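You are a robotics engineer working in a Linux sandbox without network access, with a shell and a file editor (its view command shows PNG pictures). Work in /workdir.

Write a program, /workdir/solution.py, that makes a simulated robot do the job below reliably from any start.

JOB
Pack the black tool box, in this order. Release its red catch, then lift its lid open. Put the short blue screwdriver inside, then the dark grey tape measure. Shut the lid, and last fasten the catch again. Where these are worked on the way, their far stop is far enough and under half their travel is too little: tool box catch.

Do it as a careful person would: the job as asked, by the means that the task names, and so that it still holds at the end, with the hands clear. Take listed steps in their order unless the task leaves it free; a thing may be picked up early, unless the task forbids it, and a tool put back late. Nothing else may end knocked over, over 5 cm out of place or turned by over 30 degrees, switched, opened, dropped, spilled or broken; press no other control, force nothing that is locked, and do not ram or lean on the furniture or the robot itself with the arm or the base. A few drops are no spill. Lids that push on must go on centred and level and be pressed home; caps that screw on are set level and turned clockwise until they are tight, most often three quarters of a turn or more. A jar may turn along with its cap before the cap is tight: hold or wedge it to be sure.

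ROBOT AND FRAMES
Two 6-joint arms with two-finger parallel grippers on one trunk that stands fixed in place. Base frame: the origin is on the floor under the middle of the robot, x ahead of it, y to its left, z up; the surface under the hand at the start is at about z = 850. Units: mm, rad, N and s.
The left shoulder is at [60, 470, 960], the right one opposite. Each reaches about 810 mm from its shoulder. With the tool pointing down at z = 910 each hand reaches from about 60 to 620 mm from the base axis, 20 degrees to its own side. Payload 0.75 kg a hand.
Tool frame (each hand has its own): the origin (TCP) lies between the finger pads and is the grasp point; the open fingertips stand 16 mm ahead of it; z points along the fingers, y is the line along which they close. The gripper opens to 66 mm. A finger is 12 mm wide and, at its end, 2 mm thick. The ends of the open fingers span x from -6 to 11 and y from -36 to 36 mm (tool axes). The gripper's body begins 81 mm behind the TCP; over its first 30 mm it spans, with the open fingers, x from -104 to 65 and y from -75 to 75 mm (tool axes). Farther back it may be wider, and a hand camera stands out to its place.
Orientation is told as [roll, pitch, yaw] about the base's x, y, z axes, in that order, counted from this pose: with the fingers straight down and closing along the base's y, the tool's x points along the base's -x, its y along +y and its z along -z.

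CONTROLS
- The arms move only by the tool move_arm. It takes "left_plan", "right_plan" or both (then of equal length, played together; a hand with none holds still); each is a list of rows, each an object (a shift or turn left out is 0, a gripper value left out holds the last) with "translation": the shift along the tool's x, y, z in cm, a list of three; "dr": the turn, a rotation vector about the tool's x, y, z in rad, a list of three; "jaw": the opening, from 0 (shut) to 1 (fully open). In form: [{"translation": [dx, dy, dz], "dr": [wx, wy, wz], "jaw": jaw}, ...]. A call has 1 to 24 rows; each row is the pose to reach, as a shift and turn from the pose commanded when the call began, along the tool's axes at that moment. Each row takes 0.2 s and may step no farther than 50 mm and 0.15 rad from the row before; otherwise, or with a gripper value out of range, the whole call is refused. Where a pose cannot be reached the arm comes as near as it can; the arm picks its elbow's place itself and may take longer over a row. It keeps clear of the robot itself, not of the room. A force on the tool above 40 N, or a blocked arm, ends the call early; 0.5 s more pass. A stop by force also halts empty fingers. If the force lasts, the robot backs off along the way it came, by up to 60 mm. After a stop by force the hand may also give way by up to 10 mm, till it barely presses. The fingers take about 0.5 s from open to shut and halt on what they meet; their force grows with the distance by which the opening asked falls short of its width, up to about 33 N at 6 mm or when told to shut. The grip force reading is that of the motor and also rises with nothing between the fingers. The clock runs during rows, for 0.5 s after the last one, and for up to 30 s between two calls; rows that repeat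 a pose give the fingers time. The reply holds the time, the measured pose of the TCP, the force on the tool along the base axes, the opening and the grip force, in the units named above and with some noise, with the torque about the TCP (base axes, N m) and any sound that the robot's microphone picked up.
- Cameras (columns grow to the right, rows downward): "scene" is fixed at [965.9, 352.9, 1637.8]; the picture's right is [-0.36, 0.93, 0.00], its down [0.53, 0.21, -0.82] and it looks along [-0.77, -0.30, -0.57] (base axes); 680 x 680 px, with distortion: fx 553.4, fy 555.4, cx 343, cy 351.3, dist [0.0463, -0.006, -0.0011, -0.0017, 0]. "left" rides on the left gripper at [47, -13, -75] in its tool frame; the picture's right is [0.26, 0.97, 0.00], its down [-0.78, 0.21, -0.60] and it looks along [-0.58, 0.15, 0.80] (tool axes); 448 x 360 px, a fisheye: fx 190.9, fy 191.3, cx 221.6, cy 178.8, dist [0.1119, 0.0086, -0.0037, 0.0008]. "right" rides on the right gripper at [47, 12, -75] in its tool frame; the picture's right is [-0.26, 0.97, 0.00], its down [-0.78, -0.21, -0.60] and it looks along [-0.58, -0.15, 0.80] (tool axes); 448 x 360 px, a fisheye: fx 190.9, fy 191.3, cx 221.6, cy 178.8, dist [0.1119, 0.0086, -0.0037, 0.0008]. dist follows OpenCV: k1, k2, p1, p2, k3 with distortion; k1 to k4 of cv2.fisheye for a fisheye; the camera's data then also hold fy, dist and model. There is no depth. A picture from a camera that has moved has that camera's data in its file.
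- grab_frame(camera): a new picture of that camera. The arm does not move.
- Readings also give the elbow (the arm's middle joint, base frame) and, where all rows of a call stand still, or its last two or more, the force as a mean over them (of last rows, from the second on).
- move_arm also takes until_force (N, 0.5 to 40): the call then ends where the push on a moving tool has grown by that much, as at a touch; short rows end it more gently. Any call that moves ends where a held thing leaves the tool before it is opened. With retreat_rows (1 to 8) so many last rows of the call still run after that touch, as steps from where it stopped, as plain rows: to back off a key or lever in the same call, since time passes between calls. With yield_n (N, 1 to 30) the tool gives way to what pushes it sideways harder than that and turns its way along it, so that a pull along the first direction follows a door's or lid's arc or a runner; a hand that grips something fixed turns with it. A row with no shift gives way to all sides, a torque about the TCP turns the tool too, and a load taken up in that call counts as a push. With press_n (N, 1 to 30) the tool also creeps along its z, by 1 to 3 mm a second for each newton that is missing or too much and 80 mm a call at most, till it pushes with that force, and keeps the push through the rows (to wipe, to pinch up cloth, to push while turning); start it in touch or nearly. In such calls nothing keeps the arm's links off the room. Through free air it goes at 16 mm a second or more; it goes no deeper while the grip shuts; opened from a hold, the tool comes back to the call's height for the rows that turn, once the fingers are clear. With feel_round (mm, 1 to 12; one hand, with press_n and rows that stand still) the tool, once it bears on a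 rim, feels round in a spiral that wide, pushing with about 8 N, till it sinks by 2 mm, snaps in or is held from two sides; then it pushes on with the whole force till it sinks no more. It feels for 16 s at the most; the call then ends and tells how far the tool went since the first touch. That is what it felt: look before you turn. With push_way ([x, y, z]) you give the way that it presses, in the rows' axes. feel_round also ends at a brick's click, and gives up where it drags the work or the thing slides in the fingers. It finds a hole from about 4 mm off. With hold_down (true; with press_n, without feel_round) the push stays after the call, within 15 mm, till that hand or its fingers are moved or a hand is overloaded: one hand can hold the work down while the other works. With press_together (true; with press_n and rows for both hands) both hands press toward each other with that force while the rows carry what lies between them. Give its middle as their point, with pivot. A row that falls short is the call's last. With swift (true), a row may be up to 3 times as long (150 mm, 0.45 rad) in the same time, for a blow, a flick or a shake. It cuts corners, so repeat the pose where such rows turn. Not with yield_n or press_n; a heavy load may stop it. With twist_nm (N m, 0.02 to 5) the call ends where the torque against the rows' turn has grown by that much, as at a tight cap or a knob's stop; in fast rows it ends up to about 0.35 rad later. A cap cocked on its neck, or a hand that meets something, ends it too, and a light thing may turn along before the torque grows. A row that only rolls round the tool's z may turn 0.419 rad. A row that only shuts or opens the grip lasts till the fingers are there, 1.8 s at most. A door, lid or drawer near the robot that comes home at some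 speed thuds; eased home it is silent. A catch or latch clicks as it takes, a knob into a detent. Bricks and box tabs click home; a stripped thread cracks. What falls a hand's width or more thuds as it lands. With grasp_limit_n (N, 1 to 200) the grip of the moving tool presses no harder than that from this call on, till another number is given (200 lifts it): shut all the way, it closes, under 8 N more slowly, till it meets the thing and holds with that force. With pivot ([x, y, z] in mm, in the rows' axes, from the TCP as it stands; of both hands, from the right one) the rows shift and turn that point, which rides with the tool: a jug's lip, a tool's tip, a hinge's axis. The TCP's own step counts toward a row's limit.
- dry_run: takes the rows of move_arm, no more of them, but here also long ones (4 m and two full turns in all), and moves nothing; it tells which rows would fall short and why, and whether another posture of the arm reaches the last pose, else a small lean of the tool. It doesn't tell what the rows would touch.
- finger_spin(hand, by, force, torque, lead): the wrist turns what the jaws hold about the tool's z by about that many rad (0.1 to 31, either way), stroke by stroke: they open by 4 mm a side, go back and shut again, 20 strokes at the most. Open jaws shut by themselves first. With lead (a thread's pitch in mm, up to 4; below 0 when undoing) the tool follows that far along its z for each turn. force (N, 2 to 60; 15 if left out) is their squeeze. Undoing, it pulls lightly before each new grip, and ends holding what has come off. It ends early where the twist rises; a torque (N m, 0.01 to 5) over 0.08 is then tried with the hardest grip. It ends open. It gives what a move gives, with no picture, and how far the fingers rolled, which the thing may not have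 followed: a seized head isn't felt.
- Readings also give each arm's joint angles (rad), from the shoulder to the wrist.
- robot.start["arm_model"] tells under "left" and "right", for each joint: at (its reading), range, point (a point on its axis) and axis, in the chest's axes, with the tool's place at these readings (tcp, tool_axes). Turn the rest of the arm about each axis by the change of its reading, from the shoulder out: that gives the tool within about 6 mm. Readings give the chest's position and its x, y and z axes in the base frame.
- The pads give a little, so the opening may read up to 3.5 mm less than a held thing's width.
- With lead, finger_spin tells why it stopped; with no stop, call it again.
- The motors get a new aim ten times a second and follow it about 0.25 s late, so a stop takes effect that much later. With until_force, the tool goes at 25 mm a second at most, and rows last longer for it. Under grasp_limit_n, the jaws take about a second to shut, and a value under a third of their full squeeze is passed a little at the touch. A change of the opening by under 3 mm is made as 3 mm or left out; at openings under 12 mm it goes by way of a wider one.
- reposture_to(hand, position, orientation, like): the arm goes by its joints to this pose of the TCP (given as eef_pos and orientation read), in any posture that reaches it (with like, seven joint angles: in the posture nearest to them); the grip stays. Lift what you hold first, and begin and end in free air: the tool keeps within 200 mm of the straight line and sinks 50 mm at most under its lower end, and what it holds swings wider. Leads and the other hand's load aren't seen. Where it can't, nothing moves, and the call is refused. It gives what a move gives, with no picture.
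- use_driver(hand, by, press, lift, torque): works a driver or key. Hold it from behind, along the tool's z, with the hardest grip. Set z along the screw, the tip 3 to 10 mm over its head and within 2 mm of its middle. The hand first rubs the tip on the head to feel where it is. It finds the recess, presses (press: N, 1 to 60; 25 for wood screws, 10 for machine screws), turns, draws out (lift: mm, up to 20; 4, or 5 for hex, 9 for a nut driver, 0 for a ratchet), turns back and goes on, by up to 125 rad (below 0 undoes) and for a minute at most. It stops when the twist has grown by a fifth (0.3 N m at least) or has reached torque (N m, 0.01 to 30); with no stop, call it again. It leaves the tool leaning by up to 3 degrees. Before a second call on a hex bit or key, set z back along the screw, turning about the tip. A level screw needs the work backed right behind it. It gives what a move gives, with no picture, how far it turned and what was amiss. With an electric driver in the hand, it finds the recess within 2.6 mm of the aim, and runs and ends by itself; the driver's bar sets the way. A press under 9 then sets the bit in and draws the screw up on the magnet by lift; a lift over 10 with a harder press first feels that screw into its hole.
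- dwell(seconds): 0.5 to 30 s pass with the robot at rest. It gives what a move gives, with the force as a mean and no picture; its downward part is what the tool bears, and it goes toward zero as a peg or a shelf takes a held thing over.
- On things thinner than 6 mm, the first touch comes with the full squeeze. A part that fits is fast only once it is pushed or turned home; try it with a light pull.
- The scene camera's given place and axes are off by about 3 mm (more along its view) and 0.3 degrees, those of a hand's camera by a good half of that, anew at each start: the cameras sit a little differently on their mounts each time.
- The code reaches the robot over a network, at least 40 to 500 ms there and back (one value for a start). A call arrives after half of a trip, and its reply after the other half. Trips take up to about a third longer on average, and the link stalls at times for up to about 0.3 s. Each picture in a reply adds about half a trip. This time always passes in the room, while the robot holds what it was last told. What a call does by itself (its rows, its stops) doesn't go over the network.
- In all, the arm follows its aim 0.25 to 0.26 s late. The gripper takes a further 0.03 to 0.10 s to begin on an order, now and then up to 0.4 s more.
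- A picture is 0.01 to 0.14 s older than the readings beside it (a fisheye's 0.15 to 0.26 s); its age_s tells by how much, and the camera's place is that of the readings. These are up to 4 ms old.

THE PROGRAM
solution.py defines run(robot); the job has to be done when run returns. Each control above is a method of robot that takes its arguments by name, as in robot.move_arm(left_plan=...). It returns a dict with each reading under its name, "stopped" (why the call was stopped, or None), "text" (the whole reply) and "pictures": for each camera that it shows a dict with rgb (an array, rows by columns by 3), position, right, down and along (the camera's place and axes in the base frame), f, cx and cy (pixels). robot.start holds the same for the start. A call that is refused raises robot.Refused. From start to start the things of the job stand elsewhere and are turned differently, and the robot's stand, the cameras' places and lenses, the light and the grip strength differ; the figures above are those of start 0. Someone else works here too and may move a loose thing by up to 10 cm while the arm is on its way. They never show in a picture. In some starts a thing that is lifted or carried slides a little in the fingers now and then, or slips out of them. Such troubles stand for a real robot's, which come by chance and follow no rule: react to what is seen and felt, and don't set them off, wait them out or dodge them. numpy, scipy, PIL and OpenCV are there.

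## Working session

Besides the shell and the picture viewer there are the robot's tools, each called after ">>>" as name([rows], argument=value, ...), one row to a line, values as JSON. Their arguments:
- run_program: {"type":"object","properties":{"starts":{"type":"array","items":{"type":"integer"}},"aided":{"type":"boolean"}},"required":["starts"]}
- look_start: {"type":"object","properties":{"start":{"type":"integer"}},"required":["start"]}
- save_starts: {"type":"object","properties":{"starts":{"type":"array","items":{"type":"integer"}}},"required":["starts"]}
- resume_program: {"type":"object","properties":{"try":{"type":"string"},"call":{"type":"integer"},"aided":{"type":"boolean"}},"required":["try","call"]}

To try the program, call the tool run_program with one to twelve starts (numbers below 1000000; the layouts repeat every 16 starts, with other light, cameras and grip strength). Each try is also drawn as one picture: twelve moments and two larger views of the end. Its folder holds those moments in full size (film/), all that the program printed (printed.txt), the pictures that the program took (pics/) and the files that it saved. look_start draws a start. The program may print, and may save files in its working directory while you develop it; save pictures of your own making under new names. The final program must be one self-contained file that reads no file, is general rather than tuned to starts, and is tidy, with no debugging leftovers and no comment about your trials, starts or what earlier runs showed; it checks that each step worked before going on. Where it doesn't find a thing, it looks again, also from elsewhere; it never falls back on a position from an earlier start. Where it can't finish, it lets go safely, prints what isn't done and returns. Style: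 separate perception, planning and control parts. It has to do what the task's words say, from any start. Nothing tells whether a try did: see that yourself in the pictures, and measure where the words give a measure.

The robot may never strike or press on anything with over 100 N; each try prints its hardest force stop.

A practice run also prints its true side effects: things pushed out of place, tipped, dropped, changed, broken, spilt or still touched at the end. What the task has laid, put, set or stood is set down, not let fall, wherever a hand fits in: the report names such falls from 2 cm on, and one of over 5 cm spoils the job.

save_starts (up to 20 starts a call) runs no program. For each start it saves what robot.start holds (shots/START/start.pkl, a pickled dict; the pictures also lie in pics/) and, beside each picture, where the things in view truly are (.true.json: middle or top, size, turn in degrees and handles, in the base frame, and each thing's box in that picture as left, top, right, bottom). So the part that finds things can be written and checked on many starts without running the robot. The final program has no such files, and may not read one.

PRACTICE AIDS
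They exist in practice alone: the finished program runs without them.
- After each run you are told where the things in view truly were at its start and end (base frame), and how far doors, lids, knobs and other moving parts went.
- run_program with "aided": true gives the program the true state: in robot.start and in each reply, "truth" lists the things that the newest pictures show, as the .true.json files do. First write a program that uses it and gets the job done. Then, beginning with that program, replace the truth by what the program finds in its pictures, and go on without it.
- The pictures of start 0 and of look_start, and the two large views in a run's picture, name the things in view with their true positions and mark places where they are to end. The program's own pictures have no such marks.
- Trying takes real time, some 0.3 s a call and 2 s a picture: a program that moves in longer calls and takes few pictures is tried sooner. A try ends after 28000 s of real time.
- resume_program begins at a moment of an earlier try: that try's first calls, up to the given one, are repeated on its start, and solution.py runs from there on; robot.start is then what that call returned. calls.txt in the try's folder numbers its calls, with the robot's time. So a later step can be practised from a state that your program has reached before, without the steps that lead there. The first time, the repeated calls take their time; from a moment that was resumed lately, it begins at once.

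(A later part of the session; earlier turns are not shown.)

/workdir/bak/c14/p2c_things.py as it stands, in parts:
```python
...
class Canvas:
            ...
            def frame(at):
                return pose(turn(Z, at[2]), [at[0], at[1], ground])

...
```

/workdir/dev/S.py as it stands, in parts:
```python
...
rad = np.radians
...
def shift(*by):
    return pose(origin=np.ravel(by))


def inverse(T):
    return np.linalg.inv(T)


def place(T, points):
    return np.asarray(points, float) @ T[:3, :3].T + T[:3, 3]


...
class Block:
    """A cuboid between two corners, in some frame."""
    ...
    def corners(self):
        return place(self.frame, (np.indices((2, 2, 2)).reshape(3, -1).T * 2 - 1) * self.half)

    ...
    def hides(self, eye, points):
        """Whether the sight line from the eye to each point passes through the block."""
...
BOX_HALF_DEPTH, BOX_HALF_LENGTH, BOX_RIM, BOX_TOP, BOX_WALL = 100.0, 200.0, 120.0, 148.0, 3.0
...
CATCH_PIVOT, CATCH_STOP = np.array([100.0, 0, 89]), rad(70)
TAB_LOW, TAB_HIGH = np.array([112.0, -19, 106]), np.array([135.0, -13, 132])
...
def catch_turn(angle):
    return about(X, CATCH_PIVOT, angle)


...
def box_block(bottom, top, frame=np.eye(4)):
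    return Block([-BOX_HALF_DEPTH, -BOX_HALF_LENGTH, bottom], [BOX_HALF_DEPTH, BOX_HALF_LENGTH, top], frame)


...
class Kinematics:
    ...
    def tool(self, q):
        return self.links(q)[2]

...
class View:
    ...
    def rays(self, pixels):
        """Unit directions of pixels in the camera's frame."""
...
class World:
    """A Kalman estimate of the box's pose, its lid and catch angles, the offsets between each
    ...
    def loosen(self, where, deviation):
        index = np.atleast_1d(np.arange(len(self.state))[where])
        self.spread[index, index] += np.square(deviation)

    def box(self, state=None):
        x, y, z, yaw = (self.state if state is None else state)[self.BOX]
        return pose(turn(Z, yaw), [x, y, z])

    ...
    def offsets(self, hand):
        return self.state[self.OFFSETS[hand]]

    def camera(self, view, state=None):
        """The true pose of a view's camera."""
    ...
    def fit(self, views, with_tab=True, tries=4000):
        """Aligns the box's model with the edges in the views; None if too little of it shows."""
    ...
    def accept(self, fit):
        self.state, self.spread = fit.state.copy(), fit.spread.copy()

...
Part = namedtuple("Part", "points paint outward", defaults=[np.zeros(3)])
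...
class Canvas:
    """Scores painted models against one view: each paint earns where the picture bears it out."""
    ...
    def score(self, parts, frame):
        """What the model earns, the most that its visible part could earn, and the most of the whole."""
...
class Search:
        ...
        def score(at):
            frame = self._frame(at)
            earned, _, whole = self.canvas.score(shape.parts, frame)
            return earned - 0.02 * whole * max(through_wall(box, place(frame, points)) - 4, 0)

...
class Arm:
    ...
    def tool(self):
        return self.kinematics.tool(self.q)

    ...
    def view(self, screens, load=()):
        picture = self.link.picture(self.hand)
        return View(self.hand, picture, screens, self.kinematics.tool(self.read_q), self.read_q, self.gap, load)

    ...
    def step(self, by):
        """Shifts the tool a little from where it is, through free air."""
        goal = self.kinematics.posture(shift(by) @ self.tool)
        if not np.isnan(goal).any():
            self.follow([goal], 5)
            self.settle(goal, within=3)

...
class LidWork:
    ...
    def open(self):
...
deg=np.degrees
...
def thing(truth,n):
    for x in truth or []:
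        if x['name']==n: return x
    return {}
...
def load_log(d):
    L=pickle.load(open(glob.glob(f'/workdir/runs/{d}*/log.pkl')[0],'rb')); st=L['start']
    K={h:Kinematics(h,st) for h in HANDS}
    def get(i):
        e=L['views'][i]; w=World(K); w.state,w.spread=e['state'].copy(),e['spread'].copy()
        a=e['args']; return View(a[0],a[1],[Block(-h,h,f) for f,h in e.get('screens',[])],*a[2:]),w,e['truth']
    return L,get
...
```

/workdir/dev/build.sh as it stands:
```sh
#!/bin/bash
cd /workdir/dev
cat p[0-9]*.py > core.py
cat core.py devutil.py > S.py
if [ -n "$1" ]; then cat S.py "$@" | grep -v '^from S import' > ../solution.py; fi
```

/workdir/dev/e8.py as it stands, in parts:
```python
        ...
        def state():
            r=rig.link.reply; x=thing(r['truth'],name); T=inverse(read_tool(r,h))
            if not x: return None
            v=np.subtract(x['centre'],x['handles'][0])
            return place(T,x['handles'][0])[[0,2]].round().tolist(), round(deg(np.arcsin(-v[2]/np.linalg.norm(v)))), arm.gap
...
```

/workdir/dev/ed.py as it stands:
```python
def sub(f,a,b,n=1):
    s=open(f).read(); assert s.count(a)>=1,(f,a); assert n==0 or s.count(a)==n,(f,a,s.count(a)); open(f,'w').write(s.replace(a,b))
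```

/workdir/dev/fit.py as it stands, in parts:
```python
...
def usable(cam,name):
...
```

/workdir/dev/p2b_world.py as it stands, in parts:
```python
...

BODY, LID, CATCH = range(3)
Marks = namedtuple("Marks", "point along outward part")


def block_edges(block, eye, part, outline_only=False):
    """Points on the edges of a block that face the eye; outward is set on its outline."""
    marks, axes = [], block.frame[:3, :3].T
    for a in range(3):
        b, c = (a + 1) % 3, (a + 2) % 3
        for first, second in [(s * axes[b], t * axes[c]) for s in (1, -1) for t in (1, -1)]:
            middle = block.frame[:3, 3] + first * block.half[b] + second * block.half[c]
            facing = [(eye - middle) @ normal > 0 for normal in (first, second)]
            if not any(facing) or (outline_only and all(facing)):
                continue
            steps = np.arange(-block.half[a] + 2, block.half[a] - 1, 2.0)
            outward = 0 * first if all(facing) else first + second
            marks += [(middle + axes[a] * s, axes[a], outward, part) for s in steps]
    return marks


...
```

View /workdir/tmp/a.png

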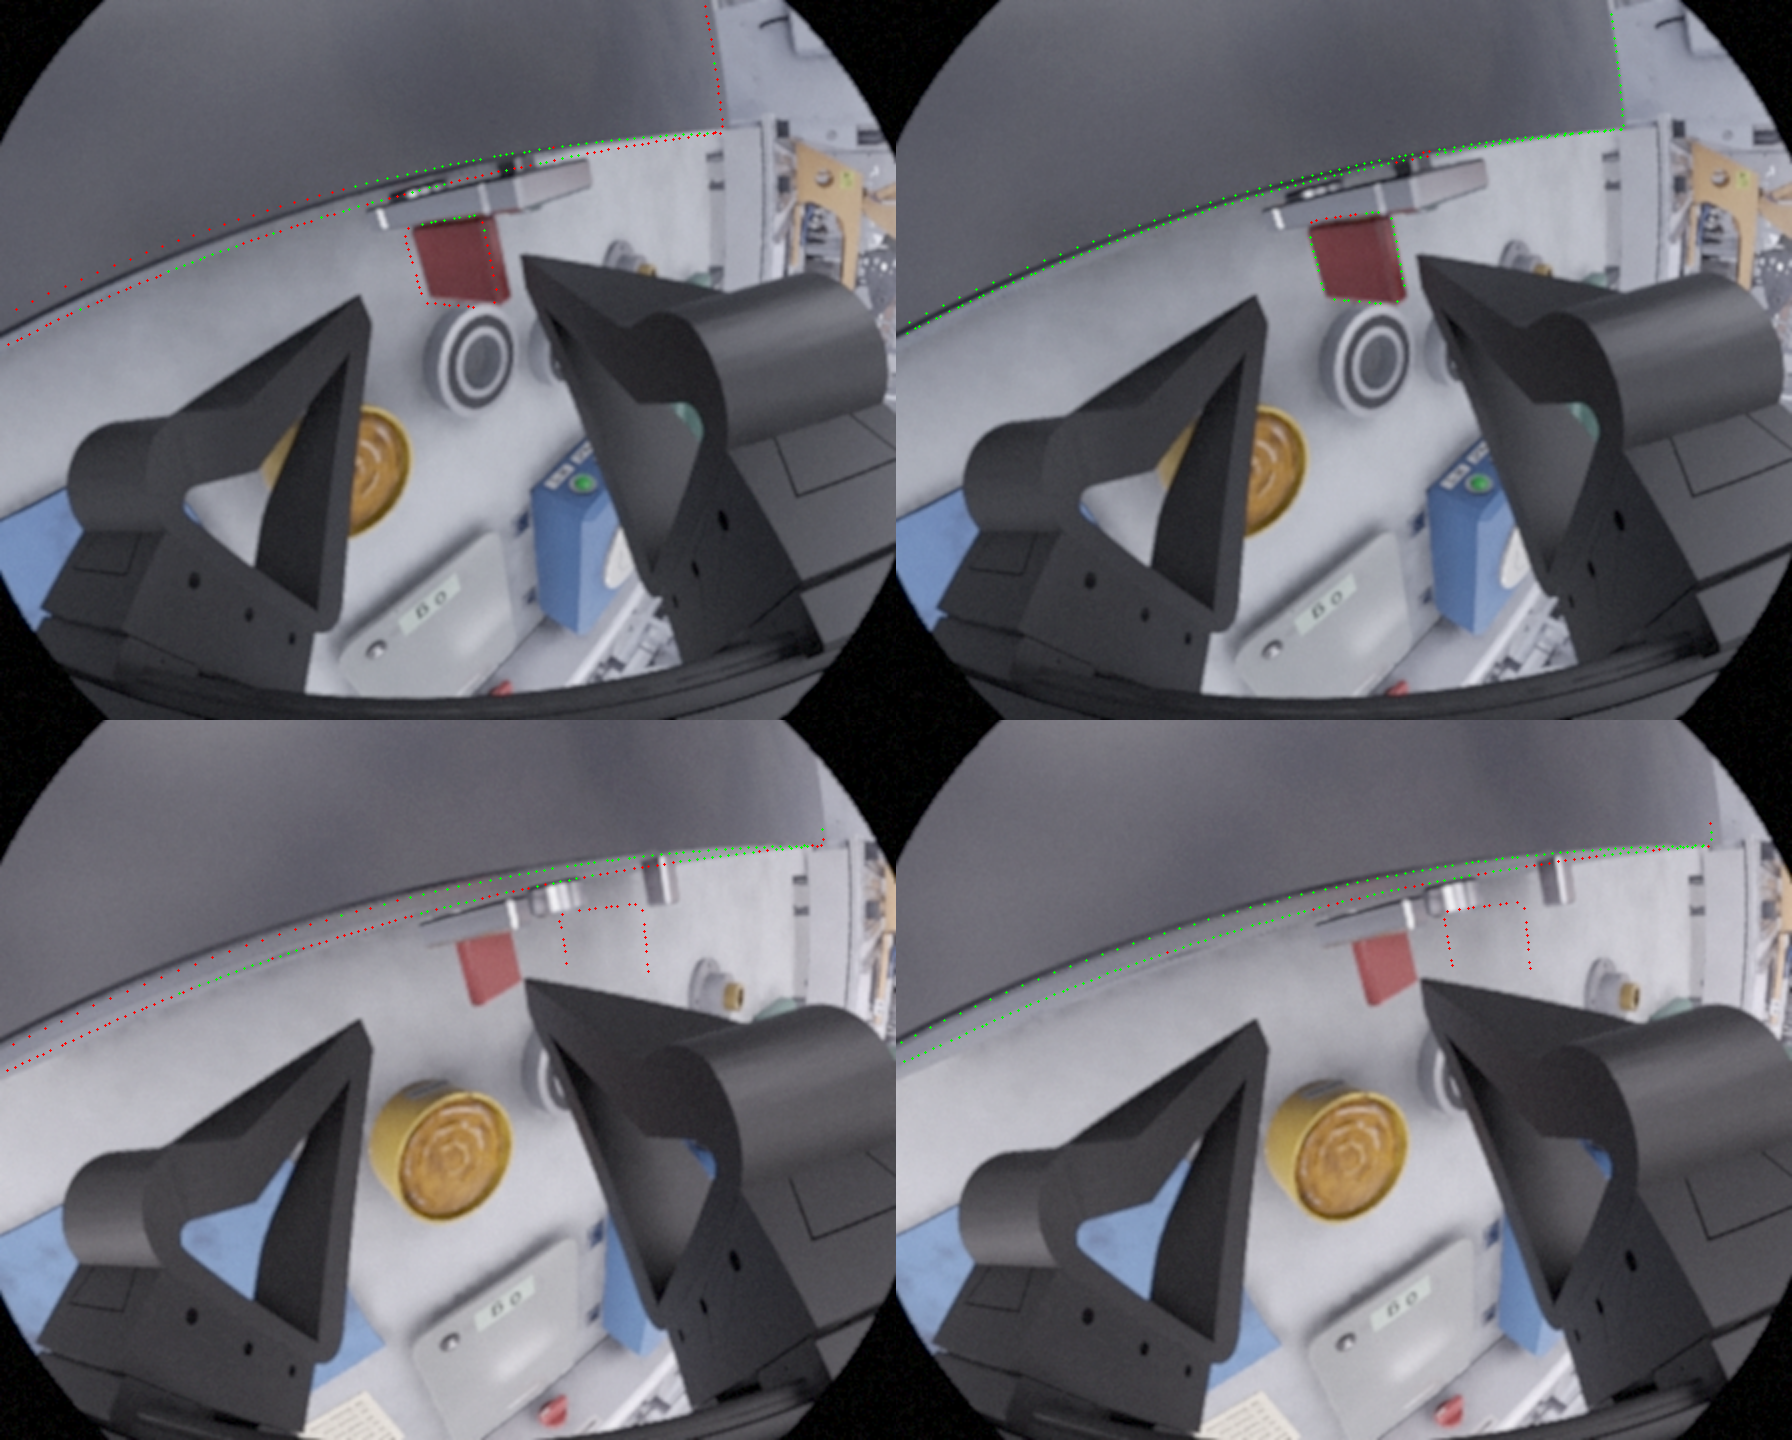

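```bash
cd /workdir/dev; nproc; cat > c5.py <<'E'
import os
os.environ['OMP_NUM_THREADS']=os.environ['OPENBLAS_NUM_THREADS']='1'
from S import *
import S,re
from multiprocessing import Pool
def mk(G):
    def block_edges(block, eye, part, outline_only=False):
        marks, axes = [], block.frame[:3, :3].T
        for a in range(3):
            b, c = (a + 1) % 3, (a + 2) % 3
            for first, second in [(s * axes[b], t * axes[c]) for s in (1, -1) for t in (1, -1)]:
                middle = block.frame[:3, 3] + first * block.half[b] + second * block.half[c]
                low,high = sorted((eye - middle) @ normal for normal in (first, second))
                if high <= (0 if outline_only else max(-G*low,0)) or (outline_only and low>0):
                    continue
                steps = np.arange(-block.half[a] + 2, block.half[a] - 1, 2.0)
                outward = 0 * first if low>0 else first + second
                marks += [(middle + axes[a] * s, axes[a], outward, part) for s in steps]
        return marks
    return block_edges
def job(d):
    L,get=load_log(d); ls=[l.rstrip() for l in open(f'/workdir/runs/{d}/notes.txt')]; out=[]; step=''
    for a,b in zip(ls,ls[1:]):
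        if a.startswith('>'): step=a[2:]
        if a.startswith('  view') and b.startswith('  FIT') and 'scene' not in a:
            i=int(a.split()[1]); v,w,t=get(i); w.loosen(World.OFFSETS[v.name],rad(.25)); r=[]
            for G in (0,0.12,0.22):
                S.block_edges=mk(G); f=w.fit([v],not step.startswith('_measure'))
                r.append((np.nan,)*4 if f is None else (f.share,f.score,f.surprise,0))
                if f is not None:
                    P=place(inverse(w.box(f.state)),w.kinematics[v.name].tool(v.q+f.state[World.OFFSETS[v.name]])[:3,3])
                    P0=place(inverse(w.box()),w.kinematics[v.name].tool(v.q+w.offsets(v.name))[:3,3])
                    r[-1]=r[-1][:3]+(np.linalg.norm(P-P0),)
            out.append((d,i,step,np.array(r)))
    return out
if __name__=='__main__':
    ds=[os.path.basename(p) for p in sorted(glob.glob('/workdir/runs/02[14]*')+glob.glob('/workdir/runs/019*'))]
    R=sum(Pool(os.cpu_count()).map(job,ds),[]); pickle.dump(R,open('/workdir/tmp/c5.pkl','wb'))
    A=np.array([r[3] for r in R]); print(len(A),'mean',np.nanmean(A,0).round(2),'surprise>3.5',(A[:,:,2]>3.5).sum(0),'share<.68',(A[:,:,0]<.68).sum(0),'none',np.isnan(A[:,:,0]).sum(0),sep='\n')
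    for d,i,s,a in R:
        if np.nanmax(a[:,2])>3.5 or np.nanmin(a[:,0])<.68 or np.ptp(a[:,3])>2.5: print(d[:3],d[9:],i,s[:14],*[f"| {x[0]:.2f} {x[1]:.0f} s{x[2]:.1f} d{x[3]:.1f}" for x in a])
E
time python c5.py 2>&1 | grep -v Warn
```

```text
2
554
mean
[[ 0.9  64.57  1.58  3.56]
 [ 0.91 62.01  1.53  3.51]
 [ 0.91 59.77  1.51  3.5 ]]
surprise>3.5
[23 18 17]
share<.68
[8 4 4]
none
[0 0 0]
019 64 6 find_box | 0.85 45 s3.7 d42.5 | 0.85 45 s3.7 d42.5 | 0.85 45 s3.7 d42.5
019 64 17 _take_edge rig | 0.94 65 s4.3 d2.9 | 0.95 62 s3.2 d3.7 | 0.95 62 s3.2 d3.7
019 65 27 _push | 0.91 84 s3.8 d3.2 | 0.93 76 s3.9 d3.1 | 0.91 70 s4.0 d3.1
019 66 10 _confirm left  | 0.91 77 s4.2 d14.0 | 0.91 77 s4.2 d14.0 | 0.96 67 s4.2 d11.8
019 66 14 _put | 1.00 49 s5.4 d15.8 | 1.00 38 s4.6 d14.4 | 1.00 38 s4.6 d14.4
019 66 21 _take_edge lef | 0.94 78 s4.2 d10.1 | 0.94 78 s4.2 d10.1 | 0.93 67 s4.2 d10.1
019 67 16 _put | 0.99 69 s3.9 d8.1 | 0.99 69 s3.9 d8.1 | 0.99 69 s3.9 d8.1
021 2005 27 _push | 0.92 83 s3.6 d2.4 | 0.94 78 s3.6 d2.5 | 0.92 73 s3.6 d2.4
021 2012 11 _take_handle r | 0.68 31 s4.0 d7.3 | 0.68 31 s4.0 d7.3 | 0.68 31 s4.0 d7.3
021 2012 28 _push | 0.65 68 s1.6 d4.2 | 0.91 54 s1.6 d3.7 | 0.92 54 s1.6 d3.7
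021 2012 38 _push | 0.65 65 s1.9 d2.8 | 0.96 58 s2.3 d2.7 | 0.95 55 s2.2 d2.7
021 2016 9 _push 70 | 0.86 82 s5.5 d2.0 | 0.95 64 s5.2 d1.5 | 0.90 53 s3.4 d4.2
021 2016 29 _push | 0.80 74 s3.5 d2.7 | 0.96 56 s3.3 d3.2 | 0.96 56 s3.3 d3.2
021 2028 9 _push 70 | 0.96 100 s5.1 d2.6 | 0.97 68 s2.9 d2.0 | 0.98 63 s2.6 d2.4
021 2028 10 _measure right | 0.85 46 s2.8 d5.8 | 0.97 26 s0.4 d0.9 | 0.97 26 s0.2 d0.7
021 2028 11 _push 70 | 0.81 56 s1.9 d4.9 | 0.93 43 s3.9 d7.5 | 0.93 43 s3.9 d7.6
021 2028 19 find_box | 0.88 34 s3.8 d9.1 | 0.88 34 s3.8 d9.1 | 0.88 34 s3.8 d9.1
021 2028 20 find_box | 0.94 76 s4.0 d3.8 | 0.94 76 s4.0 d3.8 | 0.92 58 s3.8 d4.2
021 2028 42 _put | 0.38 22 s2.8 d6.3 | 0.38 22 s2.8 d6.3 | 0.38 22 s2.8 d6.3
021 2028 43 _lower | 0.59 26 s1.1 d10.8 | 0.59 26 s1.1 d10.8 | 0.58 27 s1.0 d10.5
021 2028 44 _lower | 0.24 16 s1.1 d5.4 | 0.24 16 s1.1 d5.4 | 0.23 16 s1.1 d5.4
021 2028 45 _lower | 0.39 24 s2.5 d12.6 | 0.39 24 s2.5 d12.6 | 0.40 23 s2.5 d12.5
021 2029 8 _push 70 | 0.80 77 s5.2 d4.3 | 0.97 62 s5.2 d4.3 | 0.98 56 s4.4 d4.3
024 2012 9 _push 70 | 0.97 98 s6.7 d0.9 | 0.99 69 s3.0 d0.8 | 0.99 64 s2.4 d1.1
024 2012 19 _push 70 | 0.73 74 s3.5 d1.0 | 0.98 65 s3.4 d1.1 | 0.98 59 s2.7 d1.4
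024 2012 38 _push | 0.63 67 s1.8 d3.6 | 0.95 57 s2.0 d3.2 | 0.95 54 s1.8 d3.1
024 2012 39 _measure right | 0.95 64 s6.6 d6.8 | 0.98 35 s1.3 d3.0 | 0.98 35 s1.3 d3.0
024 2016 9 _push 70 | 0.81 69 s4.3 d4.2 | 0.85 53 s3.7 d5.1 | 0.86 49 s3.5 d5.5
024 2016 19 _push 70 | 0.79 69 s3.2 d4.6 | 0.97 61 s4.8 d2.4 | 1.00 61 s5.0 d2.6
024 2017 27 _push | 0.90 83 s4.0 d3.8 | 0.92 76 s4.2 d3.4 | 0.92 71 s4.1 d3.5
024 2018 26 _push | 0.93 91 s2.6 d5.8 | 0.95 85 s2.6 d5.8 | 0.95 84 s2.5 d2.9
024 2028 9 _push 70 | 0.96 103 s4.5 d2.8 | 0.96 68 s2.8 d2.4 | 0.96 62 s2.5 d2.7
024 2028 10 _measure right | 0.90 48 s2.1 d4.5 | 0.96 27 s0.4 d0.9 | 0.97 27 s0.2 d0.5
024 2028 11 _push 70 | 0.81 56 s1.6 d3.5 | 0.84 41 s1.5 d3.5 | 0.92 43 s3.6 d5.7
024 2028 19 find_box | 0.95 41 s4.2 d8.6 | 0.95 41 s4.2 d8.6 | 0.95 41 s4.2 d8.6
024 2028 20 find_box | 0.95 73 s4.2 d6.5 | 0.95 73 s4.2 d6.5 | 0.92 55 s3.7 d6.2
024 2028 50 _push | 0.66 67 s1.9 d2.8 | 0.97 56 s1.7 d2.6 | 0.97 56 s1.6 d2.6
real	3m58.799s
user	7m5.374s
sys	0m1.902s
```

```bash
cd /workdir/dev; cp -r /workdir/dev /workdir/bak/c16; python - <<'E'
from ed import sub
sub('p2b_world.py','''    """Points on the edges of a block that face the eye; outward is set on its outline."""''',
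'''    """Points on the edges of a block that face the eye; outward is set on its outline.
    A face seen at a grazing angle mirrors what lies beyond it, so its far edge doesn't show."""''')
sub('p2b_world.py','''            facing = [(eye - middle) @ normal > 0 for normal in (first, second)]
            if not any(facing) or (outline_only and all(facing)):
                continue
            steps = np.arange(-block.half[a] + 2, block.half[a] - 1, 2.0)
            outward = 0 * first if all(facing) else first + second
            marks += [(middle + axes[a] * s, axes[a], outward, part) for s in steps]
''','''            less, more = sorted((eye - middle) @ normal for normal in (first, second))
            if (less < 0 < more) if outline_only else (more > -GRAZING * less):
                steps = np.arange(-block.half[a] + 2, block.half[a] - 1, 2.0)
                marks += [(middle + axes[a] * s, axes[a], (first + second) * (less < 0), part) for s in steps]
''')
sub('p2b_world.py','''BODY, LID, CATCH = range(3)
''','''BODY, LID, CATCH = range(3)
GRAZING = np.tan(rad(11))
''')
E
./build.sh; sed -n 1,223p p1_geometry.py
```

```text
"""Pack the tool box: release the catch, open the lid, stow the screwdriver and the
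tape measure, shut the lid and fasten the catch.

Parts: geometry, perception, planning, control, and the job that ties them together.
Lengths are in mm, angles in rad, and a pose is a 4 x 4 matrix.
"""
from collections import namedtuple
from functools import cached_property
from itertools import product

import cv2
import numpy as np
from scipy import ndimage
from scipy.spatial.transform import Rotation

rad = np.radians
X, Y, Z = np.eye(3)
HANDS = ("left", "right")


def other(hand):
    return HANDS[hand == "left"]


def side_of(hand):
    return 1 if hand == "left" else -1


class Trouble(Exception):
    """A step could not be done or could not be confirmed."""


# ======================================================================================
# Geometry
# ======================================================================================

def unit(v):
    return np.asarray(v, float) / np.linalg.norm(v, axis=-1, keepdims=True)


def turn(axis, angle):
    """Rotation matrix about a unit axis; an array of angles gives a stack of them."""
    k = np.cross(np.eye(3), axis)
    angle = np.asarray(angle, float)[..., None, None]
    return np.eye(3) + np.sin(angle) * k + (1 - np.cos(angle)) * (k @ k)


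def pose(axes=np.eye(3), origin=(0, 0, 0)):
    T = np.zeros(np.shape(axes)[:-2] + (4, 4))
    T[..., :3, :3], T[..., :3, 3], T[..., 3, 3] = axes, origin, 1
    return T


def shift(*by):
    return pose(origin=np.ravel(by))


def inverse(T):
    return np.linalg.inv(T)


def place(T, points):
    return np.asarray(points, float) @ T[:3, :3].T + T[:3, 3]


def about(axis, point, angle):
    R = turn(axis, angle)
    return pose(R, point - R @ point)


def aimed(z, x):
    """Axes with z as given and x as near to the given direction as it can be."""
    z = unit(z)
    x = unit(x - z * np.dot(x, z))
    return np.stack([x, np.cross(z, x), z], 1)


DOWN = turn(Y, np.pi)


def rotvec(R):
    return Rotation.from_matrix(R).as_rotvec()


def apart(A, B):
    """Distance and angle between two poses."""
    return np.linalg.norm(A[:3, 3] - B[:3, 3]), np.linalg.norm(rotvec(A[:3, :3].T @ B[:3, :3]))


def line(A, B, step=10.0):
    """Poses along the straight way from A (left out) to B."""
    spin, way = rotvec(A[:3, :3].T @ B[:3, :3]), B[:3, 3] - A[:3, 3]
    n = int(max(np.linalg.norm(way) / step, np.linalg.norm(spin) / 0.05)) + 1
    return [pose(A[:3, :3] @ Rotation.from_rotvec(spin * t).as_matrix(), A[:3, 3] + way * t)
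            for t in np.arange(1, n + 1) / n]


class Block:
    """A cuboid between two corners, in some frame."""

    def __init__(self, low, high, frame=np.eye(4)):
        low, high = np.minimum(low, high), np.maximum(low, high)
        self.frame, self.half = frame @ shift((low + high) / 2), (high - low) / 2

    def local(self, points):
        return (points - self.frame[:3, 3]) @ self.frame[:3, :3]

    def corners(self):
        return place(self.frame, (np.indices((2, 2, 2)).reshape(3, -1).T * 2 - 1) * self.half)

    def distance(self, points):
        """How far points lie outside the block; below 0 inside."""
        axes, flat = self.frame[:3, :3].T, np.reshape(points, (-1, 3)).T
        d = np.abs(axes @ flat - axes @ self.frame[:3, 3:]) - self.half[:, None]
        outside = np.maximum(d, 0)
        distance = np.sqrt(np.einsum("ij,ij->j", outside, outside)) + np.minimum(d.max(0), 0)
        return distance.reshape(np.shape(points)[:-1])

    def hides(self, eye, points):
        """Whether the sight line from the eye to each point passes through the block."""
        start = self.local(eye)
        way = self.local(points) - start + 1e-9
        a, b = (-(self.half - 0.3) - start) / way, (self.half - 0.3 - start) / way
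        enter, leave = np.minimum(a, b).max(-1), np.maximum(a, b).min(-1)
        return (enter < leave) & (enter < 1) & (leave > 0)


# The tool box, in its own frame: origin under its middle, x out through the front, z up.
BENCH_Z = 850.0
BOX_HALF_DEPTH, BOX_HALF_LENGTH, BOX_RIM, BOX_TOP, BOX_WALL = 100.0, 200.0, 120.0, 148.0, 3.0
LID_HINGE, LID_STOP = np.array([-104.0, 0, 119]), rad(105)
HANDLE_Z, HANDLE_HALF_LENGTH, HANDLE_RADIUS = 184.0, 60.0, 6.0
CATCH_PIVOT, CATCH_STOP = np.array([100.0, 0, 89]), rad(70)
TAB_LOW, TAB_HIGH = np.array([112.0, -19, 106]), np.array([135.0, -13, 132])


def lid_turn(angle):
    return about(-Y, LID_HINGE, angle)


def catch_turn(angle):
    return about(X, CATCH_PIVOT, angle)


def box_walls(frame=np.eye(4), thickness=BOX_WALL):
    inner = np.array([BOX_HALF_DEPTH, BOX_HALF_LENGTH]) - BOX_WALL
    x, y = inner + thickness
    return ([Block([s * x, -y, 0], [s * inner[0], y, BOX_RIM], frame) for s in (1, -1)]
            + [Block([-x, s * y, 0], [x, s * inner[1], BOX_RIM], frame) for s in (1, -1)])


def box_block(bottom, top, frame=np.eye(4)):
    return Block([-BOX_HALF_DEPTH, -BOX_HALF_LENGTH, bottom], [BOX_HALF_DEPTH, BOX_HALF_LENGTH, top], frame)


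def beyond_walls(box, points):
    """How far points lie outside the box's footprint; below 0 inside."""
    return (np.abs(place(inverse(box), points)[..., :2]) - [BOX_HALF_DEPTH, BOX_HALF_LENGTH]).max(-1)


def in_box(box, points):
    return beyond_walls(box, points) < 0


FULL_GAP, FINGER_TIP = 66.0, 16.0


def open_gap(width, play=22.0):
    """The opening with which the fingers pass a thing."""
    return min(width + play, FULL_GAP)


class Kinematics:
    """One arm: pan, shoulder, elbow, forearm roll, wrist pitch and wrist roll.

    Pan and both rolls count counter-clockwise for either arm.
    """

    MOVING = [0, 1, 3, 4, 5, 6]

    def __init__(self, hand, start):
        model = start["arm_model"][hand]
        chest = pose(np.transpose(start["chest axes"]), start["chest position"])
        point, axis = np.array(model["point"]), np.array(model["axis"])
        self.hand = hand
        self.shoulder = place(chest, point[1])
        upper, fore = point[3] - point[1], point[5] - point[3]
        self.lengths = np.linalg.norm([upper, fore, model["tcp"] - point[5]], axis=1)
        self.signs = np.sign([axis[0, 2], 1, 1, axis[4] @ fore, 1, axis[6] @ np.array(model["tool_axes"])[2]])
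        self.crank = np.arctan2(upper @ np.cross(axis[1], Z), upper[2]) - model["at"][1]
        limits = np.sort(np.array(model["range"])[self.MOVING] * self.signs[:, None], 1)
        self.low, self.high = limits.T

    def read(self, reply):
        return np.array(reply[self.hand + "_joint angles"])[self.MOVING] * self.signs

    def links(self, q):
        """Elbow, wrist and tool pose for one posture or a stack of them."""
        q = np.asarray(q)
        pan = turn(Z, q[..., 0])
        elbow = self.shoulder + (pan @ turn(Y, q[..., 1] + self.crank))[..., 2] * self.lengths[0]
        fore = pan @ turn(Y, q[..., 1] + q[..., 2])
        wrist = elbow + fore[..., 2] * self.lengths[1]
        axes = fore @ turn(Z, q[..., 3]) @ turn(Y, q[..., 4]) @ turn(Z, q[..., 5])
        return elbow, wrist, pose(axes, wrist + axes[..., 2] * self.lengths[2])

    def tool(self, q):
        return self.links(q)[2]

    def posture(self, T):
        """Joint angles for tool poses, elbow up and wrist bent forward; NaN out of reach."""
        upper, fore, hand = self.lengths
        w = T[..., :3, 3] - hand * T[..., :3, 2] - self.shoulder
        d = np.linalg.norm(w, axis=-1)
        d = np.where(d < upper + fore - 0.1, d, np.nan)
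        pan, lean = np.arctan2(w[..., 1], w[..., 0]), np.arctan2(np.hypot(w[..., 0], w[..., 1]), w[..., 2])
        first = lean - np.arccos((upper ** 2 + d ** 2 - fore ** 2) / (2 * upper * d)) - self.crank
        second = lean + np.arccos((fore ** 2 + d ** 2 - upper ** 2) / (2 * fore * d))
        M = np.swapaxes(turn(Z, pan) @ turn(Y, second), -1, -2) @ T[..., :3, :3]
        return np.stack([pan, first, second - first, np.arctan2(M[..., 1, 2], M[..., 0, 2]),
                         np.arccos(np.clip(M[..., 2, 2], -1, 1)), np.arctan2(M[..., 2, 1], -M[..., 2, 0])], -1)
```

```bash
cd /workdir/dev; cat > c6.py <<'E'
import os
os.environ['OMP_NUM_THREADS']=os.environ['OPENBLAS_NUM_THREADS']='1'
from S import *
from multiprocessing import Pool
def ca(world,view,occl,shifts=(0,)):
    cam=world.camera(view); box=world.box(); hidden=False
    if occl and place(inverse(box),cam[:3,3])[0]<BOX_HALF_DEPTH:
        rows,cols=np.indices(view.usable.shape)
        hidden=box_block(0,BOX_TOP,box).hides(cam[:3,3],place(cam,2000*view.rays(np.stack([cols,rows],-1))))
    canvas, tab = Canvas(view, cam, "red",hidden), [Part(Block(TAB_LOW, TAB_HIGH).corners(), "red")]
    angles = np.arange(-rad(8), CATCH_STOP + rad(8), rad(1))
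    scores = np.array([max((canvas.score(tab, box @ shift(0,y,0) @ catch_turn(angle)) for y in shifts)) for angle in angles])
    best = scores[:, 0].argmax()
    earned, visible, whole = scores[best]
    return f"{deg(angles[best]):4.0f}{' ' if earned > 0.3 * visible and visible > 0.4 * whole else 'x'}({earned/max(visible,1):.1f} {visible/whole:.1f})"
def job(d):
    L,get=load_log(d); ls=[l.rstrip() for l in open(f'/workdir/runs/{d}/notes.txt')]; out=[]; step=''
    for a in ls:
        if a.startswith('>'): step=a[2:]
        if a.startswith('  view') and step.startswith('_measure'):
            i=int(a.split()[1]); v,w,t=get(i)
            if v.name!='scene': w.loosen(World.OFFSETS[v.name],rad(.25))
            f=w.fit([v],False)
            if f is None: out.append(f'{d} {i} nofit'); continue
            w.accept(f); e=place(inverse(w.box()),w.camera(v)[:3,3]).round().astype(int)
            out.append(f"{d[:3]} {d[9:]:>4} {i:2} {v.name[0]}{'N' if len(step)>9 else ' '} true {thing(t,'tool box catch').get('now')} s{f.surprise:.1f} | {ca(w,v,0)} | {ca(w,v,1)} | {ca(w,v,1,(-3,-1.5,0,1.5,3))} eye{e.tolist()}")
    return out
if __name__=='__main__':
    ds=[os.path.basename(p) for p in sorted(glob.glob('/workdir/runs/02[14]*')+glob.glob('/workdir/runs/019*'))]
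    print(*sum(Pool(2).map(job,ds),[]),sep='\n')
E
time python c6.py
```

```text
019   64 12 r  true 0.0 s1.2 |   -0x(-0.0 1.0) |   -0 (0.6 0.6) |   -3 (0.6 0.6) eye[4, -69, 284]
019   64 13 l  true 0.0 s0.4 |    3 (0.3 1.0) |    3 (0.3 1.0) |   -5 (0.4 1.0) eye[76, 163, 280]
019   64 15 rN true 70.0 s0.7 |   69 (0.8 1.0) |   69 (0.8 1.0) |   71 (0.8 1.0) eye[106, -122, 187]
019   64 32 r  true 70.0 s0.5 |   71x(-0.1 1.0) |   75 (0.9 0.5) |   72 (0.9 0.5) eye[47, -121, 291]
019   64 33 l  true 70.0 s0.2 |   71 (0.3 1.0) |   71 (0.4 0.9) |   77 (0.6 0.9) eye[70, 161, 287]
019   64 35 rN true 0.0 s0.3 |   -1 (0.8 1.0) |   -1 (0.8 1.0) |   -2 (0.8 1.0) eye[96, -109, 230]
019   65  7 r  true 0.0 s1.0 |   -1 (0.7 1.0) |   -1 (0.7 1.0) |    5 (0.7 1.0) eye[168, 82, 329]
019   65  9 lN true 70.0 s0.5 |   72 (0.7 1.0) |   72 (0.7 1.0) |   70 (0.8 1.0) eye[152, -140, 171]
019   65 26 r  true 70.0 s1.4 |   61 (0.8 1.0) |   61 (0.8 1.0) |   61 (0.8 1.0) eye[184, 24, 333]
019   65 28 lN true 0.0 s1.6 |   -0 (0.9 1.0) |   -0 (0.9 1.0) |   -4 (0.9 1.0) eye[151, -108, 225]
019   66  5 r  true 0.0 s1.0 |   -0 (0.8 1.0) |   -0 (0.8 1.0) |    4 (0.8 1.0) eye[243, 94, 320]
019   66  7 lN true 70.0 s0.6 |   70 (0.8 1.0) |   70 (0.8 1.0) |   70 (0.8 1.0) eye[205, -93, 180]
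019   66 24 r  true 70.0 s0.5 |   68 (0.8 1.0) |   68 (0.8 1.0) |   63 (0.7 1.0) eye[199, 39, 336]
019   66 26 lN true 0.0 s0.4 |   -0 (0.8 1.0) |   -0 (0.8 1.0) |   -2 (0.8 1.0) eye[201, -62, 224]
019   67  7 l  true 0.0 s1.8 |    1 (0.7 1.0) |    1 (0.7 1.0) |   -3 (0.8 1.0) eye[214, -100, 325]
019   67  9 lN true 70.0 s0.9 |   72 (0.8 1.0) |   72 (0.8 1.0) |   72 (0.8 1.0) eye[180, -137, 162]
019   67 26 l  true 70.0 s1.2 |   66 (0.7 1.0) |   66 (0.7 1.0) |   65 (0.8 1.0) eye[190, -117, 326]
019   67 28 lN true 0.0 s1.4 |   -0 (0.8 1.0) |   -0 (0.8 1.0) |   -3 (0.9 1.0) eye[171, -107, 221]
019   68  7 r  true 0.0 s0.7 |    1 (0.7 1.0) |    1 (0.7 1.0) |    4 (0.7 1.0) eye[157, 84, 328]
019   68  9 lN true 70.0 s0.8 |   72 (0.7 1.0) |   72 (0.7 1.0) |   72 (0.7 1.0) eye[152, -142, 169]
019   68 26 r  true 70.0 s1.0 |   61 (0.8 1.0) |   61 (0.8 1.0) |   61 (0.8 1.0) eye[179, 23, 332]
019   68 28 lN true 0.0 s2.1 |   -3 (0.7 1.0) |   -3 (0.7 1.0) |   -7 (0.8 1.0) eye[233, -62, 203]
019   69  7 r  true 0.0 s1.3 |    3 (0.7 1.0) |    3 (0.7 1.0) |    5 (0.7 1.0) eye[206, 104, 321]
019   69  9 lN true 70.0 s0.4 |   72 (0.7 1.0) |   72 (0.7 1.0) |   70 (0.7 1.0) eye[162, -137, 167]
019   69 26 r  true 70.0 s1.1 |   65 (0.7 1.0) |   65 (0.7 1.0) |   58 (0.7 1.0) eye[181, 20, 336]
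019   69 28 lN true 0.0 s1.5 |   -1 (0.8 1.0) |   -1 (0.8 1.0) |   -4 (0.9 1.0) eye[148, -106, 224]
021 2004  7 r  true 0.0 s1.3 |   -0 (0.8 1.0) |   -0 (0.8 1.0) |   -0 (0.8 1.0) eye[157, 87, 331]
021 2004  9 lN true 70.0 s0.6 |   72 (0.7 1.0) |   72 (0.7 1.0) |   70 (0.7 1.0) eye[150, -139, 169]
021 2004 27 r  true 70.0 s1.5 |   65 (0.7 1.0) |   65 (0.7 1.0) |   65 (0.7 1.0) eye[133, 4, 339]
021 2004 29 lN true 0.0 s1.2 |   -0 (0.8 1.0) |   -0 (0.8 1.0) |   -2 (0.8 1.0) eye[153, -105, 222]
021 2005  7 r  true 0.0 s1.1 |    2 (0.6 1.0) |    2 (0.6 1.0) |   14 (0.7 1.0) eye[207, 106, 320]
021 2005  9 lN true 70.0 s0.7 |   72 (0.8 1.0) |   72 (0.8 1.0) |   70 (0.8 1.0) eye[169, -137, 168]
021 2005 26 r  true 70.0 s0.7 |   60 (0.8 1.0) |   60 (0.8 1.0) |   61 (0.8 1.0) eye[184, 24, 338]
021 2005 28 lN true 0.0 s2.5 |   -0 (0.8 1.0) |   -0 (0.8 1.0) |   -4 (0.9 1.0) eye[159, -107, 223]
021 2006  8 r  true 0.0 s1.1 |    1 (0.8 1.0) |    1 (0.8 1.0) |    5 (0.8 1.0) eye[216, 82, 327]
021 2006 10 lN true 70.0 s0.6 |   70 (0.9 1.0) |   70 (0.9 1.0) |   70 (0.9 1.0) eye[213, -88, 174]
021 2006 27 r  true 70.0 s1.2 |   59 (0.8 1.0) |   59 (0.8 1.0) |   59 (0.8 1.0) eye[182, 26, 335]
021 2006 29 lN true 0.0 s1.6 |   -1 (0.8 1.0) |   -1 (0.8 1.0) |   -4 (0.8 1.0) eye[221, -58, 211]
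021 2007  7 r  true 0.0 s2.1 |    2 (0.7 1.0) |    2 (0.7 1.0) |    7 (0.7 1.0) eye[210, 26, 335]
021 2007  9 rN true 70.0 s0.2 |   70 (0.8 1.0) |   70 (0.8 1.0) |   70 (0.8 1.0) eye[233, -109, 134]
021 2007 29 r  true 70.0 s1.5 |   68 (0.8 1.0) |   68 (0.8 1.0) |   66 (0.8 1.0) eye[195, -43, 339]
021 2007 31 rN true 0.0 s1.1 |   -8 (0.8 1.0) |   -8 (0.8 1.0) |   -4 (0.8 1.0) eye[217, -78, 203]
021 2012  7 r  true 0.0 s1.3 |   -2x(0.2 1.0) |   -2 (0.6 0.7) |   -2 (0.6 0.7) eye[17, -96, 286]
021 2012  8 s  true 0.0 s0.3 |   -0 (0.8 1.0) |   -0 (0.8 1.0) |   -5 (0.8 1.0) eye[584, -194, 828]
021 2012 10 rN true 70.0 s0.3 |   68 (0.8 1.0) |   68 (0.8 1.0) |   76 (0.8 1.0) eye[104, -113, 196]
021 2012 27 r  true 70.0 s1.3 |   77 (0.7 1.0) |   77 (0.7 1.0) |   76 (0.8 1.0) eye[72, -49, 322]
021 2012 36 r  true 70.0 s1.3 |   22x(-1.0 1.0) |   77x(0.0 0.0) |   76x(0.0 0.0) eye[19, -100, 288]
021 2012 37 s  true 70.0 s0.1 |   71 (0.8 1.0) |   71 (0.8 1.0) |   70 (0.8 1.0) eye[604, -181, 828]
021 2012 46 r  true 70.0 s1.4 |   23x(-1.0 1.0) |   72x(0.0 0.0) |   71x(0.0 0.0) eye[15, -101, 285]
021 2012 47 s  true 70.0 s0.1 |   71 (0.8 1.0) |   71 (0.8 1.0) |   70 (0.8 1.0) eye[604, -181, 828]
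021 2012 49 rN true 0.0 s1.6 |   -5 (0.7 1.0) |   -5 (0.7 1.0) |   -3 (0.8 1.0) eye[102, -109, 226]
021 2013  7 r  true 0.0 s1.5 |   -1 (0.4 1.0) |   -1 (0.7 0.8) |   -4 (0.7 0.8) eye[29, -118, 289]
021 2013  9 rN true 70.0 s0.4 |   65 (0.8 1.0) |   65 (0.8 1.0) |   70 (0.9 1.0) eye[125, -123, 193]
021 2013 26 r  true 70.0 s0.7 |   69 (0.8 1.0) |   69 (0.8 1.0) |   65 (0.8 1.0) eye[82, -58, 327]
021 2013 28 rN true 0.0 s1.9 |   -7 (0.7 1.0) |   -7 (0.7 1.0) |   -3 (0.8 1.0) eye[102, -100, 239]
021 2014  7 r  true 0.0 s1.4 |    1 (0.7 1.0) |    1 (0.7 1.0) |    9 (0.7 1.0) eye[206, 104, 324]
021 2014  9 lN true 70.0 s0.6 |   71 (0.8 1.0) |   71 (0.8 1.0) |   71 (0.8 1.0) eye[171, -136, 168]
021 2014 29 r  true 70.0 s1.8 |   67 (0.8 1.0) |   67 (0.8 1.0) |   64 (0.8 1.0) eye[184, 25, 340]
021 2014 31 lN true 0.0 s2.2 |   -3 (0.8 1.0) |   -3 (0.8 1.0) |   -5 (0.8 1.0) eye[234, -53, 203]
021 2015  8 l  true 0.0 s1.7 |   -1 (0.7 1.0) |   -1 (0.7 1.0) |   -6 (0.8 1.0) eye[203, -104, 321]
021 2015 10 lN true 70.0 s0.7 |   71 (0.7 1.0) |   71 (0.7 1.0) |   71 (0.7 1.0) eye[161, -145, 161]
021 2015 27 l  true 70.0 s1.3 |   66 (0.8 1.0) |   66 (0.8 1.0) |   66 (0.8 1.0) eye[184, -26, 339]
021 2015 29 lN true 0.0 s2.0 |   -1 (0.9 1.0) |   -1 (0.9 1.0) |   -5 (0.9 1.0) eye[158, -109, 224]
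021 2016  7 r  true 0.0 s0.8 |   -1x(0.0 1.0) |   -0 (0.6 0.6) |   -2 (0.7 0.6) eye[1, -68, 289]
021 2016  8 l  true 0.0 s0.8 |   13 (0.4 1.0) |   13 (0.4 1.0) |    6 (0.5 1.0) eye[77, 164, 281]
021 2016 10 rN true 70.0 s0.2 |   68 (0.8 1.0) |   68 (0.8 1.0) |   74 (0.8 1.0) eye[105, -126, 190]
021 2016 27 r  true 70.0 s0.8 |   71x(0.0 1.0) |   73 (0.9 0.5) |   73 (0.9 0.5) eye[47, -121, 293]
021 2016 28 l  true 70.0 s0.5 |   65 (0.5 1.0) |   65 (0.6 0.9) |   70 (0.6 0.9) eye[71, 160, 287]
021 2016 30 rN true 0.0 s0.5 |   -1 (0.9 1.0) |   -1 (0.9 1.0) |   -3 (0.9 1.0) eye[97, -107, 231]
021 2027  6 r  true 0.0 s1.9 |    1 (0.7 1.0) |    1 (0.7 1.0) |    6 (0.7 1.0) eye[203, 102, 326]
021 2027  8 lN true 70.0 s0.5 |   70 (0.9 1.0) |   70 (0.9 1.0) |   70 (0.9 1.0) eye[206, -94, 176]
021 2027 28 r  true 70.0 s1.4 |   62 (0.8 1.0) |   62 (0.8 1.0) |   62 (0.8 1.0) eye[181, 25, 334]
021 2027 30 lN true 0.0 s1.5 |   -1 (0.8 1.0) |   -1 (0.8 1.0) |   -3 (0.8 1.0) eye[210, -62, 219]
021 2028  7 r  true 0.0 s1.0 |   -1x(0.3 1.0) |   -1 (0.7 0.7) |   -6 (0.7 0.7) eye[15, -102, 285]
021 2028  8 s  true 0.0 s0.3 |    3 (0.7 1.0) |    3 (0.7 1.0) |    5 (0.7 1.0) eye[815, 63, 1188]
021 2028 10 rN true 70.0 s0.2 |   68 (0.8 1.0) |   68 (0.8 1.0) |   71 (0.8 1.0) eye[104, -115, 194]
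021 2028 12 rN true 70.0 s0.3 |   58 (0.6 1.0) |   58 (0.6 1.0) |   63 (0.6 1.0) eye[104, -115, 197]
021 2028 14 rN true 70.0 s0.3 |   55 (0.5 1.0) |   55 (0.5 1.0) |   60 (0.5 1.0) eye[104, -115, 197]
021 2028 22 r  true 70.0 s1.2 |   22x(-1.0 1.0) |   75x(0.0 0.0) |   73x(0.0 0.0) eye[16, -96, 282]
021 2028 23 s  true 70.0 s0.4 |   70 (0.8 1.0) |   70 (0.8 1.0) |   70 (0.8 1.0) eye[814, 58, 1189]
021 2029  7 r  true 0.0 s1.8 |   -0 (0.5 1.0) |   -0 (0.7 0.8) |   -3 (0.7 0.8) eye[32, -118, 284]
021 2029  9 rN true 70.0 s0.4 |   67 (0.7 1.0) |   67 (0.7 1.0) |   72 (0.8 1.0) eye[114, -122, 191]
021 2029 29 r  true 70.0 s1.0 |   70 (0.7 1.0) |   70 (0.7 1.0) |   69 (0.8 1.0) eye[81, -63, 323]
021 2029 31 rN true 0.0 s0.3 |   -1 (0.8 1.0) |   -1 (0.8 1.0) |   -5 (0.8 1.0) eye[107, -99, 241]
024 2012  7 r  true 0.0 s1.5 |   -2x(0.2 1.0) |   -2 (0.6 0.7) |   -2 (0.6 0.7) eye[17, -96, 284]
024 2012  8 s  true 0.0 s0.3 |   -0 (0.8 1.0) |   -0 (0.8 1.0) |   -5 (0.8 1.0) eye[584, -194, 828]
024 2012 17 r  true 0.0 s1.1 |   -1x(0.2 1.0) |   -1 (0.6 0.7) |    1 (0.7 0.7) eye[16, -95, 285]
024 2012 18 s  true 0.0 s0.2 |   -0 (0.8 1.0) |   -0 (0.8 1.0) |   -5 (0.8 1.0) eye[584, -194, 828]
024 2012 20 rN true 70.0 s0.3 |   67 (0.8 1.0) |   67 (0.8 1.0) |   75 (0.8 1.0) eye[106, -112, 197]
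024 2012 37 r  true 70.0 s0.9 |   75 (0.7 1.0) |   75 (0.7 1.0) |   70 (0.8 1.0) eye[77, -48, 321]
024 2012 39 rN true 0.0 s1.3 |   -6 (0.7 1.0) |   -6 (0.7 1.0) |   -2 (0.8 1.0) eye[104, -109, 228]
024 2012 47 r  true 0.0 s1.3 |   -1x(0.2 1.0) |   -1 (0.6 0.7) |   -1 (0.6 0.7) eye[15, -91, 285]
024 2012 48 s  true 0.0 s0.4 |   -0 (0.8 1.0) |   -0 (0.8 1.0) |   -3 (0.8 1.0) eye[583, -205, 828]
024 2016  7 r  true 0.0 s0.8 |   -0x(0.1 1.0) |   -0 (0.7 0.6) |   -5 (0.6 0.6) eye[2, -70, 289]
024 2016  8 l  true 0.0 s1.0 |   15 (0.3 1.0) |   15 (0.3 1.0) |    7 (0.4 1.0) eye[77, 163, 281]
024 2016 17 r  true 0.0 s0.1 |   -1x(0.1 1.0) |   -0 (0.6 0.6) |   -3 (0.6 0.6) eye[4, -68, 286]
024 2016 18 l  true 0.0 s0.5 |   11 (0.4 1.0) |   11 (0.4 1.0) |    3 (0.5 1.0) eye[75, 166, 285]
024 2016 20 rN true 70.0 s0.3 |   77 (0.6 1.0) |   77 (0.6 1.0) |   76 (0.9 1.0) eye[107, -125, 193]
024 2016 37 r  true 70.0 s0.9 |   74x(-0.1 1.0) |   76 (0.9 0.4) |   76 (0.9 0.4) eye[47, -116, 291]
024 2016 38 l  true 70.0 s1.0 |   68 (0.5 1.0) |   69 (0.6 0.9) |   71 (0.7 0.9) eye[70, 164, 286]
024 2016 40 rN true 0.0 s0.6 |   -0 (0.8 1.0) |   -0 (0.8 1.0) |   -2 (0.9 1.0) eye[99, -107, 231]
024 2017  7 r  true 0.0 s1.0 |   -0 (0.7 1.0) |   -0 (0.7 1.0) |    3 (0.7 1.0) eye[166, 84, 329]
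024 2017  9 lN true 70.0 s1.0 |   71 (0.7 1.0) |   71 (0.7 1.0) |   71 (0.7 1.0) eye[152, -142, 169]
024 2017 26 r  true 70.0 s1.0 |   61 (0.8 1.0) |   61 (0.8 1.0) |   61 (0.8 1.0) eye[182, 19, 336]
024 2017 28 lN true 0.0 s1.4 |   -1 (0.9 1.0) |   -1 (0.9 1.0) |   -5 (0.9 1.0) eye[151, -108, 224]
024 2018  6 r  true 0.0 s0.9 |    2 (0.7 1.0) |    2 (0.7 1.0) |    5 (0.8 1.0) eye[240, 97, 320]
024 2018  8 lN true 70.0 s0.5 |   70 (0.9 1.0) |   70 (0.9 1.0) |   70 (0.9 1.0) eye[208, -91, 180]
024 2018 25 r  true 70.0 s1.0 |   64 (0.7 1.0) |   64 (0.7 1.0) |   64 (0.7 1.0) eye[227, 13, 337]
024 2018 27 lN true 0.0 s1.3 |   -0 (0.8 1.0) |   -0 (0.8 1.0) |   -3 (0.8 1.0) eye[206, -66, 223]
024 2019  7 l  true 0.0 s1.4 |   -0 (0.7 1.0) |   -0 (0.7 1.0) |   -5 (0.8 1.0) eye[213, -101, 326]
024 2019  9 lN true 70.0 s0.8 |   70 (0.8 1.0) |   70 (0.8 1.0) |   70 (0.8 1.0) eye[178, -137, 162]
024 2019 26 l  true 70.0 s0.7 |   69 (0.7 1.0) |   69 (0.7 1.0) |   66 (0.7 1.0) eye[189, -116, 320]
024 2019 28 lN true 0.0 s2.5 |   -3 (0.8 1.0) |   -3 (0.8 1.0) |   -5 (0.8 1.0) eye[241, -51, 189]
024 2028  7 r  true 0.0 s1.0 |   -2x(0.3 1.0) |   -2 (0.7 0.7) |   -3 (0.7 0.7) eye[14, -102, 283]
024 2028  8 s  true 0.0 s0.3 |    3 (0.7 1.0) |    3 (0.7 1.0) |    6 (0.7 1.0) eye[815, 62, 1188]
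024 2028 10 rN true 70.0 s0.2 |   66 (0.7 1.0) |   66 (0.7 1.0) |   70 (0.7 1.0) eye[104, -115, 196]
024 2028 12 rN true 70.0 s0.2 |   59 (0.6 1.0) |   59 (0.6 1.0) |   59 (0.6 1.0) eye[104, -116, 197]
024 2028 14 rN true 70.0 s0.3 |   55 (0.5 1.0) |   55 (0.5 1.0) |   55 (0.5 1.0) eye[103, -117, 198]
024 2028 22 r  true 70.0 s0.8 |   21x(-1.0 1.0) |   77x(-0.0 0.0) |   75x(0.0 0.0) eye[17, -94, 283]
024 2028 23 s  true 70.0 s1.9 |   70 (0.8 1.0) |   70 (0.8 1.0) |   70 (0.8 1.0) eye[814, 59, 1189]
024 2028 31 r  true 70.0 s0.7 |   22x(-1.0 1.0) |   76x(0.0 0.0) |   76x(0.0 0.0) eye[13, -95, 287]
024 2028 32 s  true 70.0 s0.1 |   71 (0.8 1.0) |   71 (0.8 1.0) |   69 (0.8 1.0) eye[814, 60, 1190]
024 2028 49 r  true 70.0 s1.1 |   74 (0.7 1.0) |   74 (0.7 1.0) |   72 (0.8 1.0) eye[71, -47, 322]
024 2028 51 rN true 0.0 s1.2 |   -4 (0.8 1.0) |   -4 (0.8 1.0) |   -2 (0.8 1.0) eye[102, -110, 227]
real	0m43.140s
user	1m13.110s
sys	0m1.635s
```

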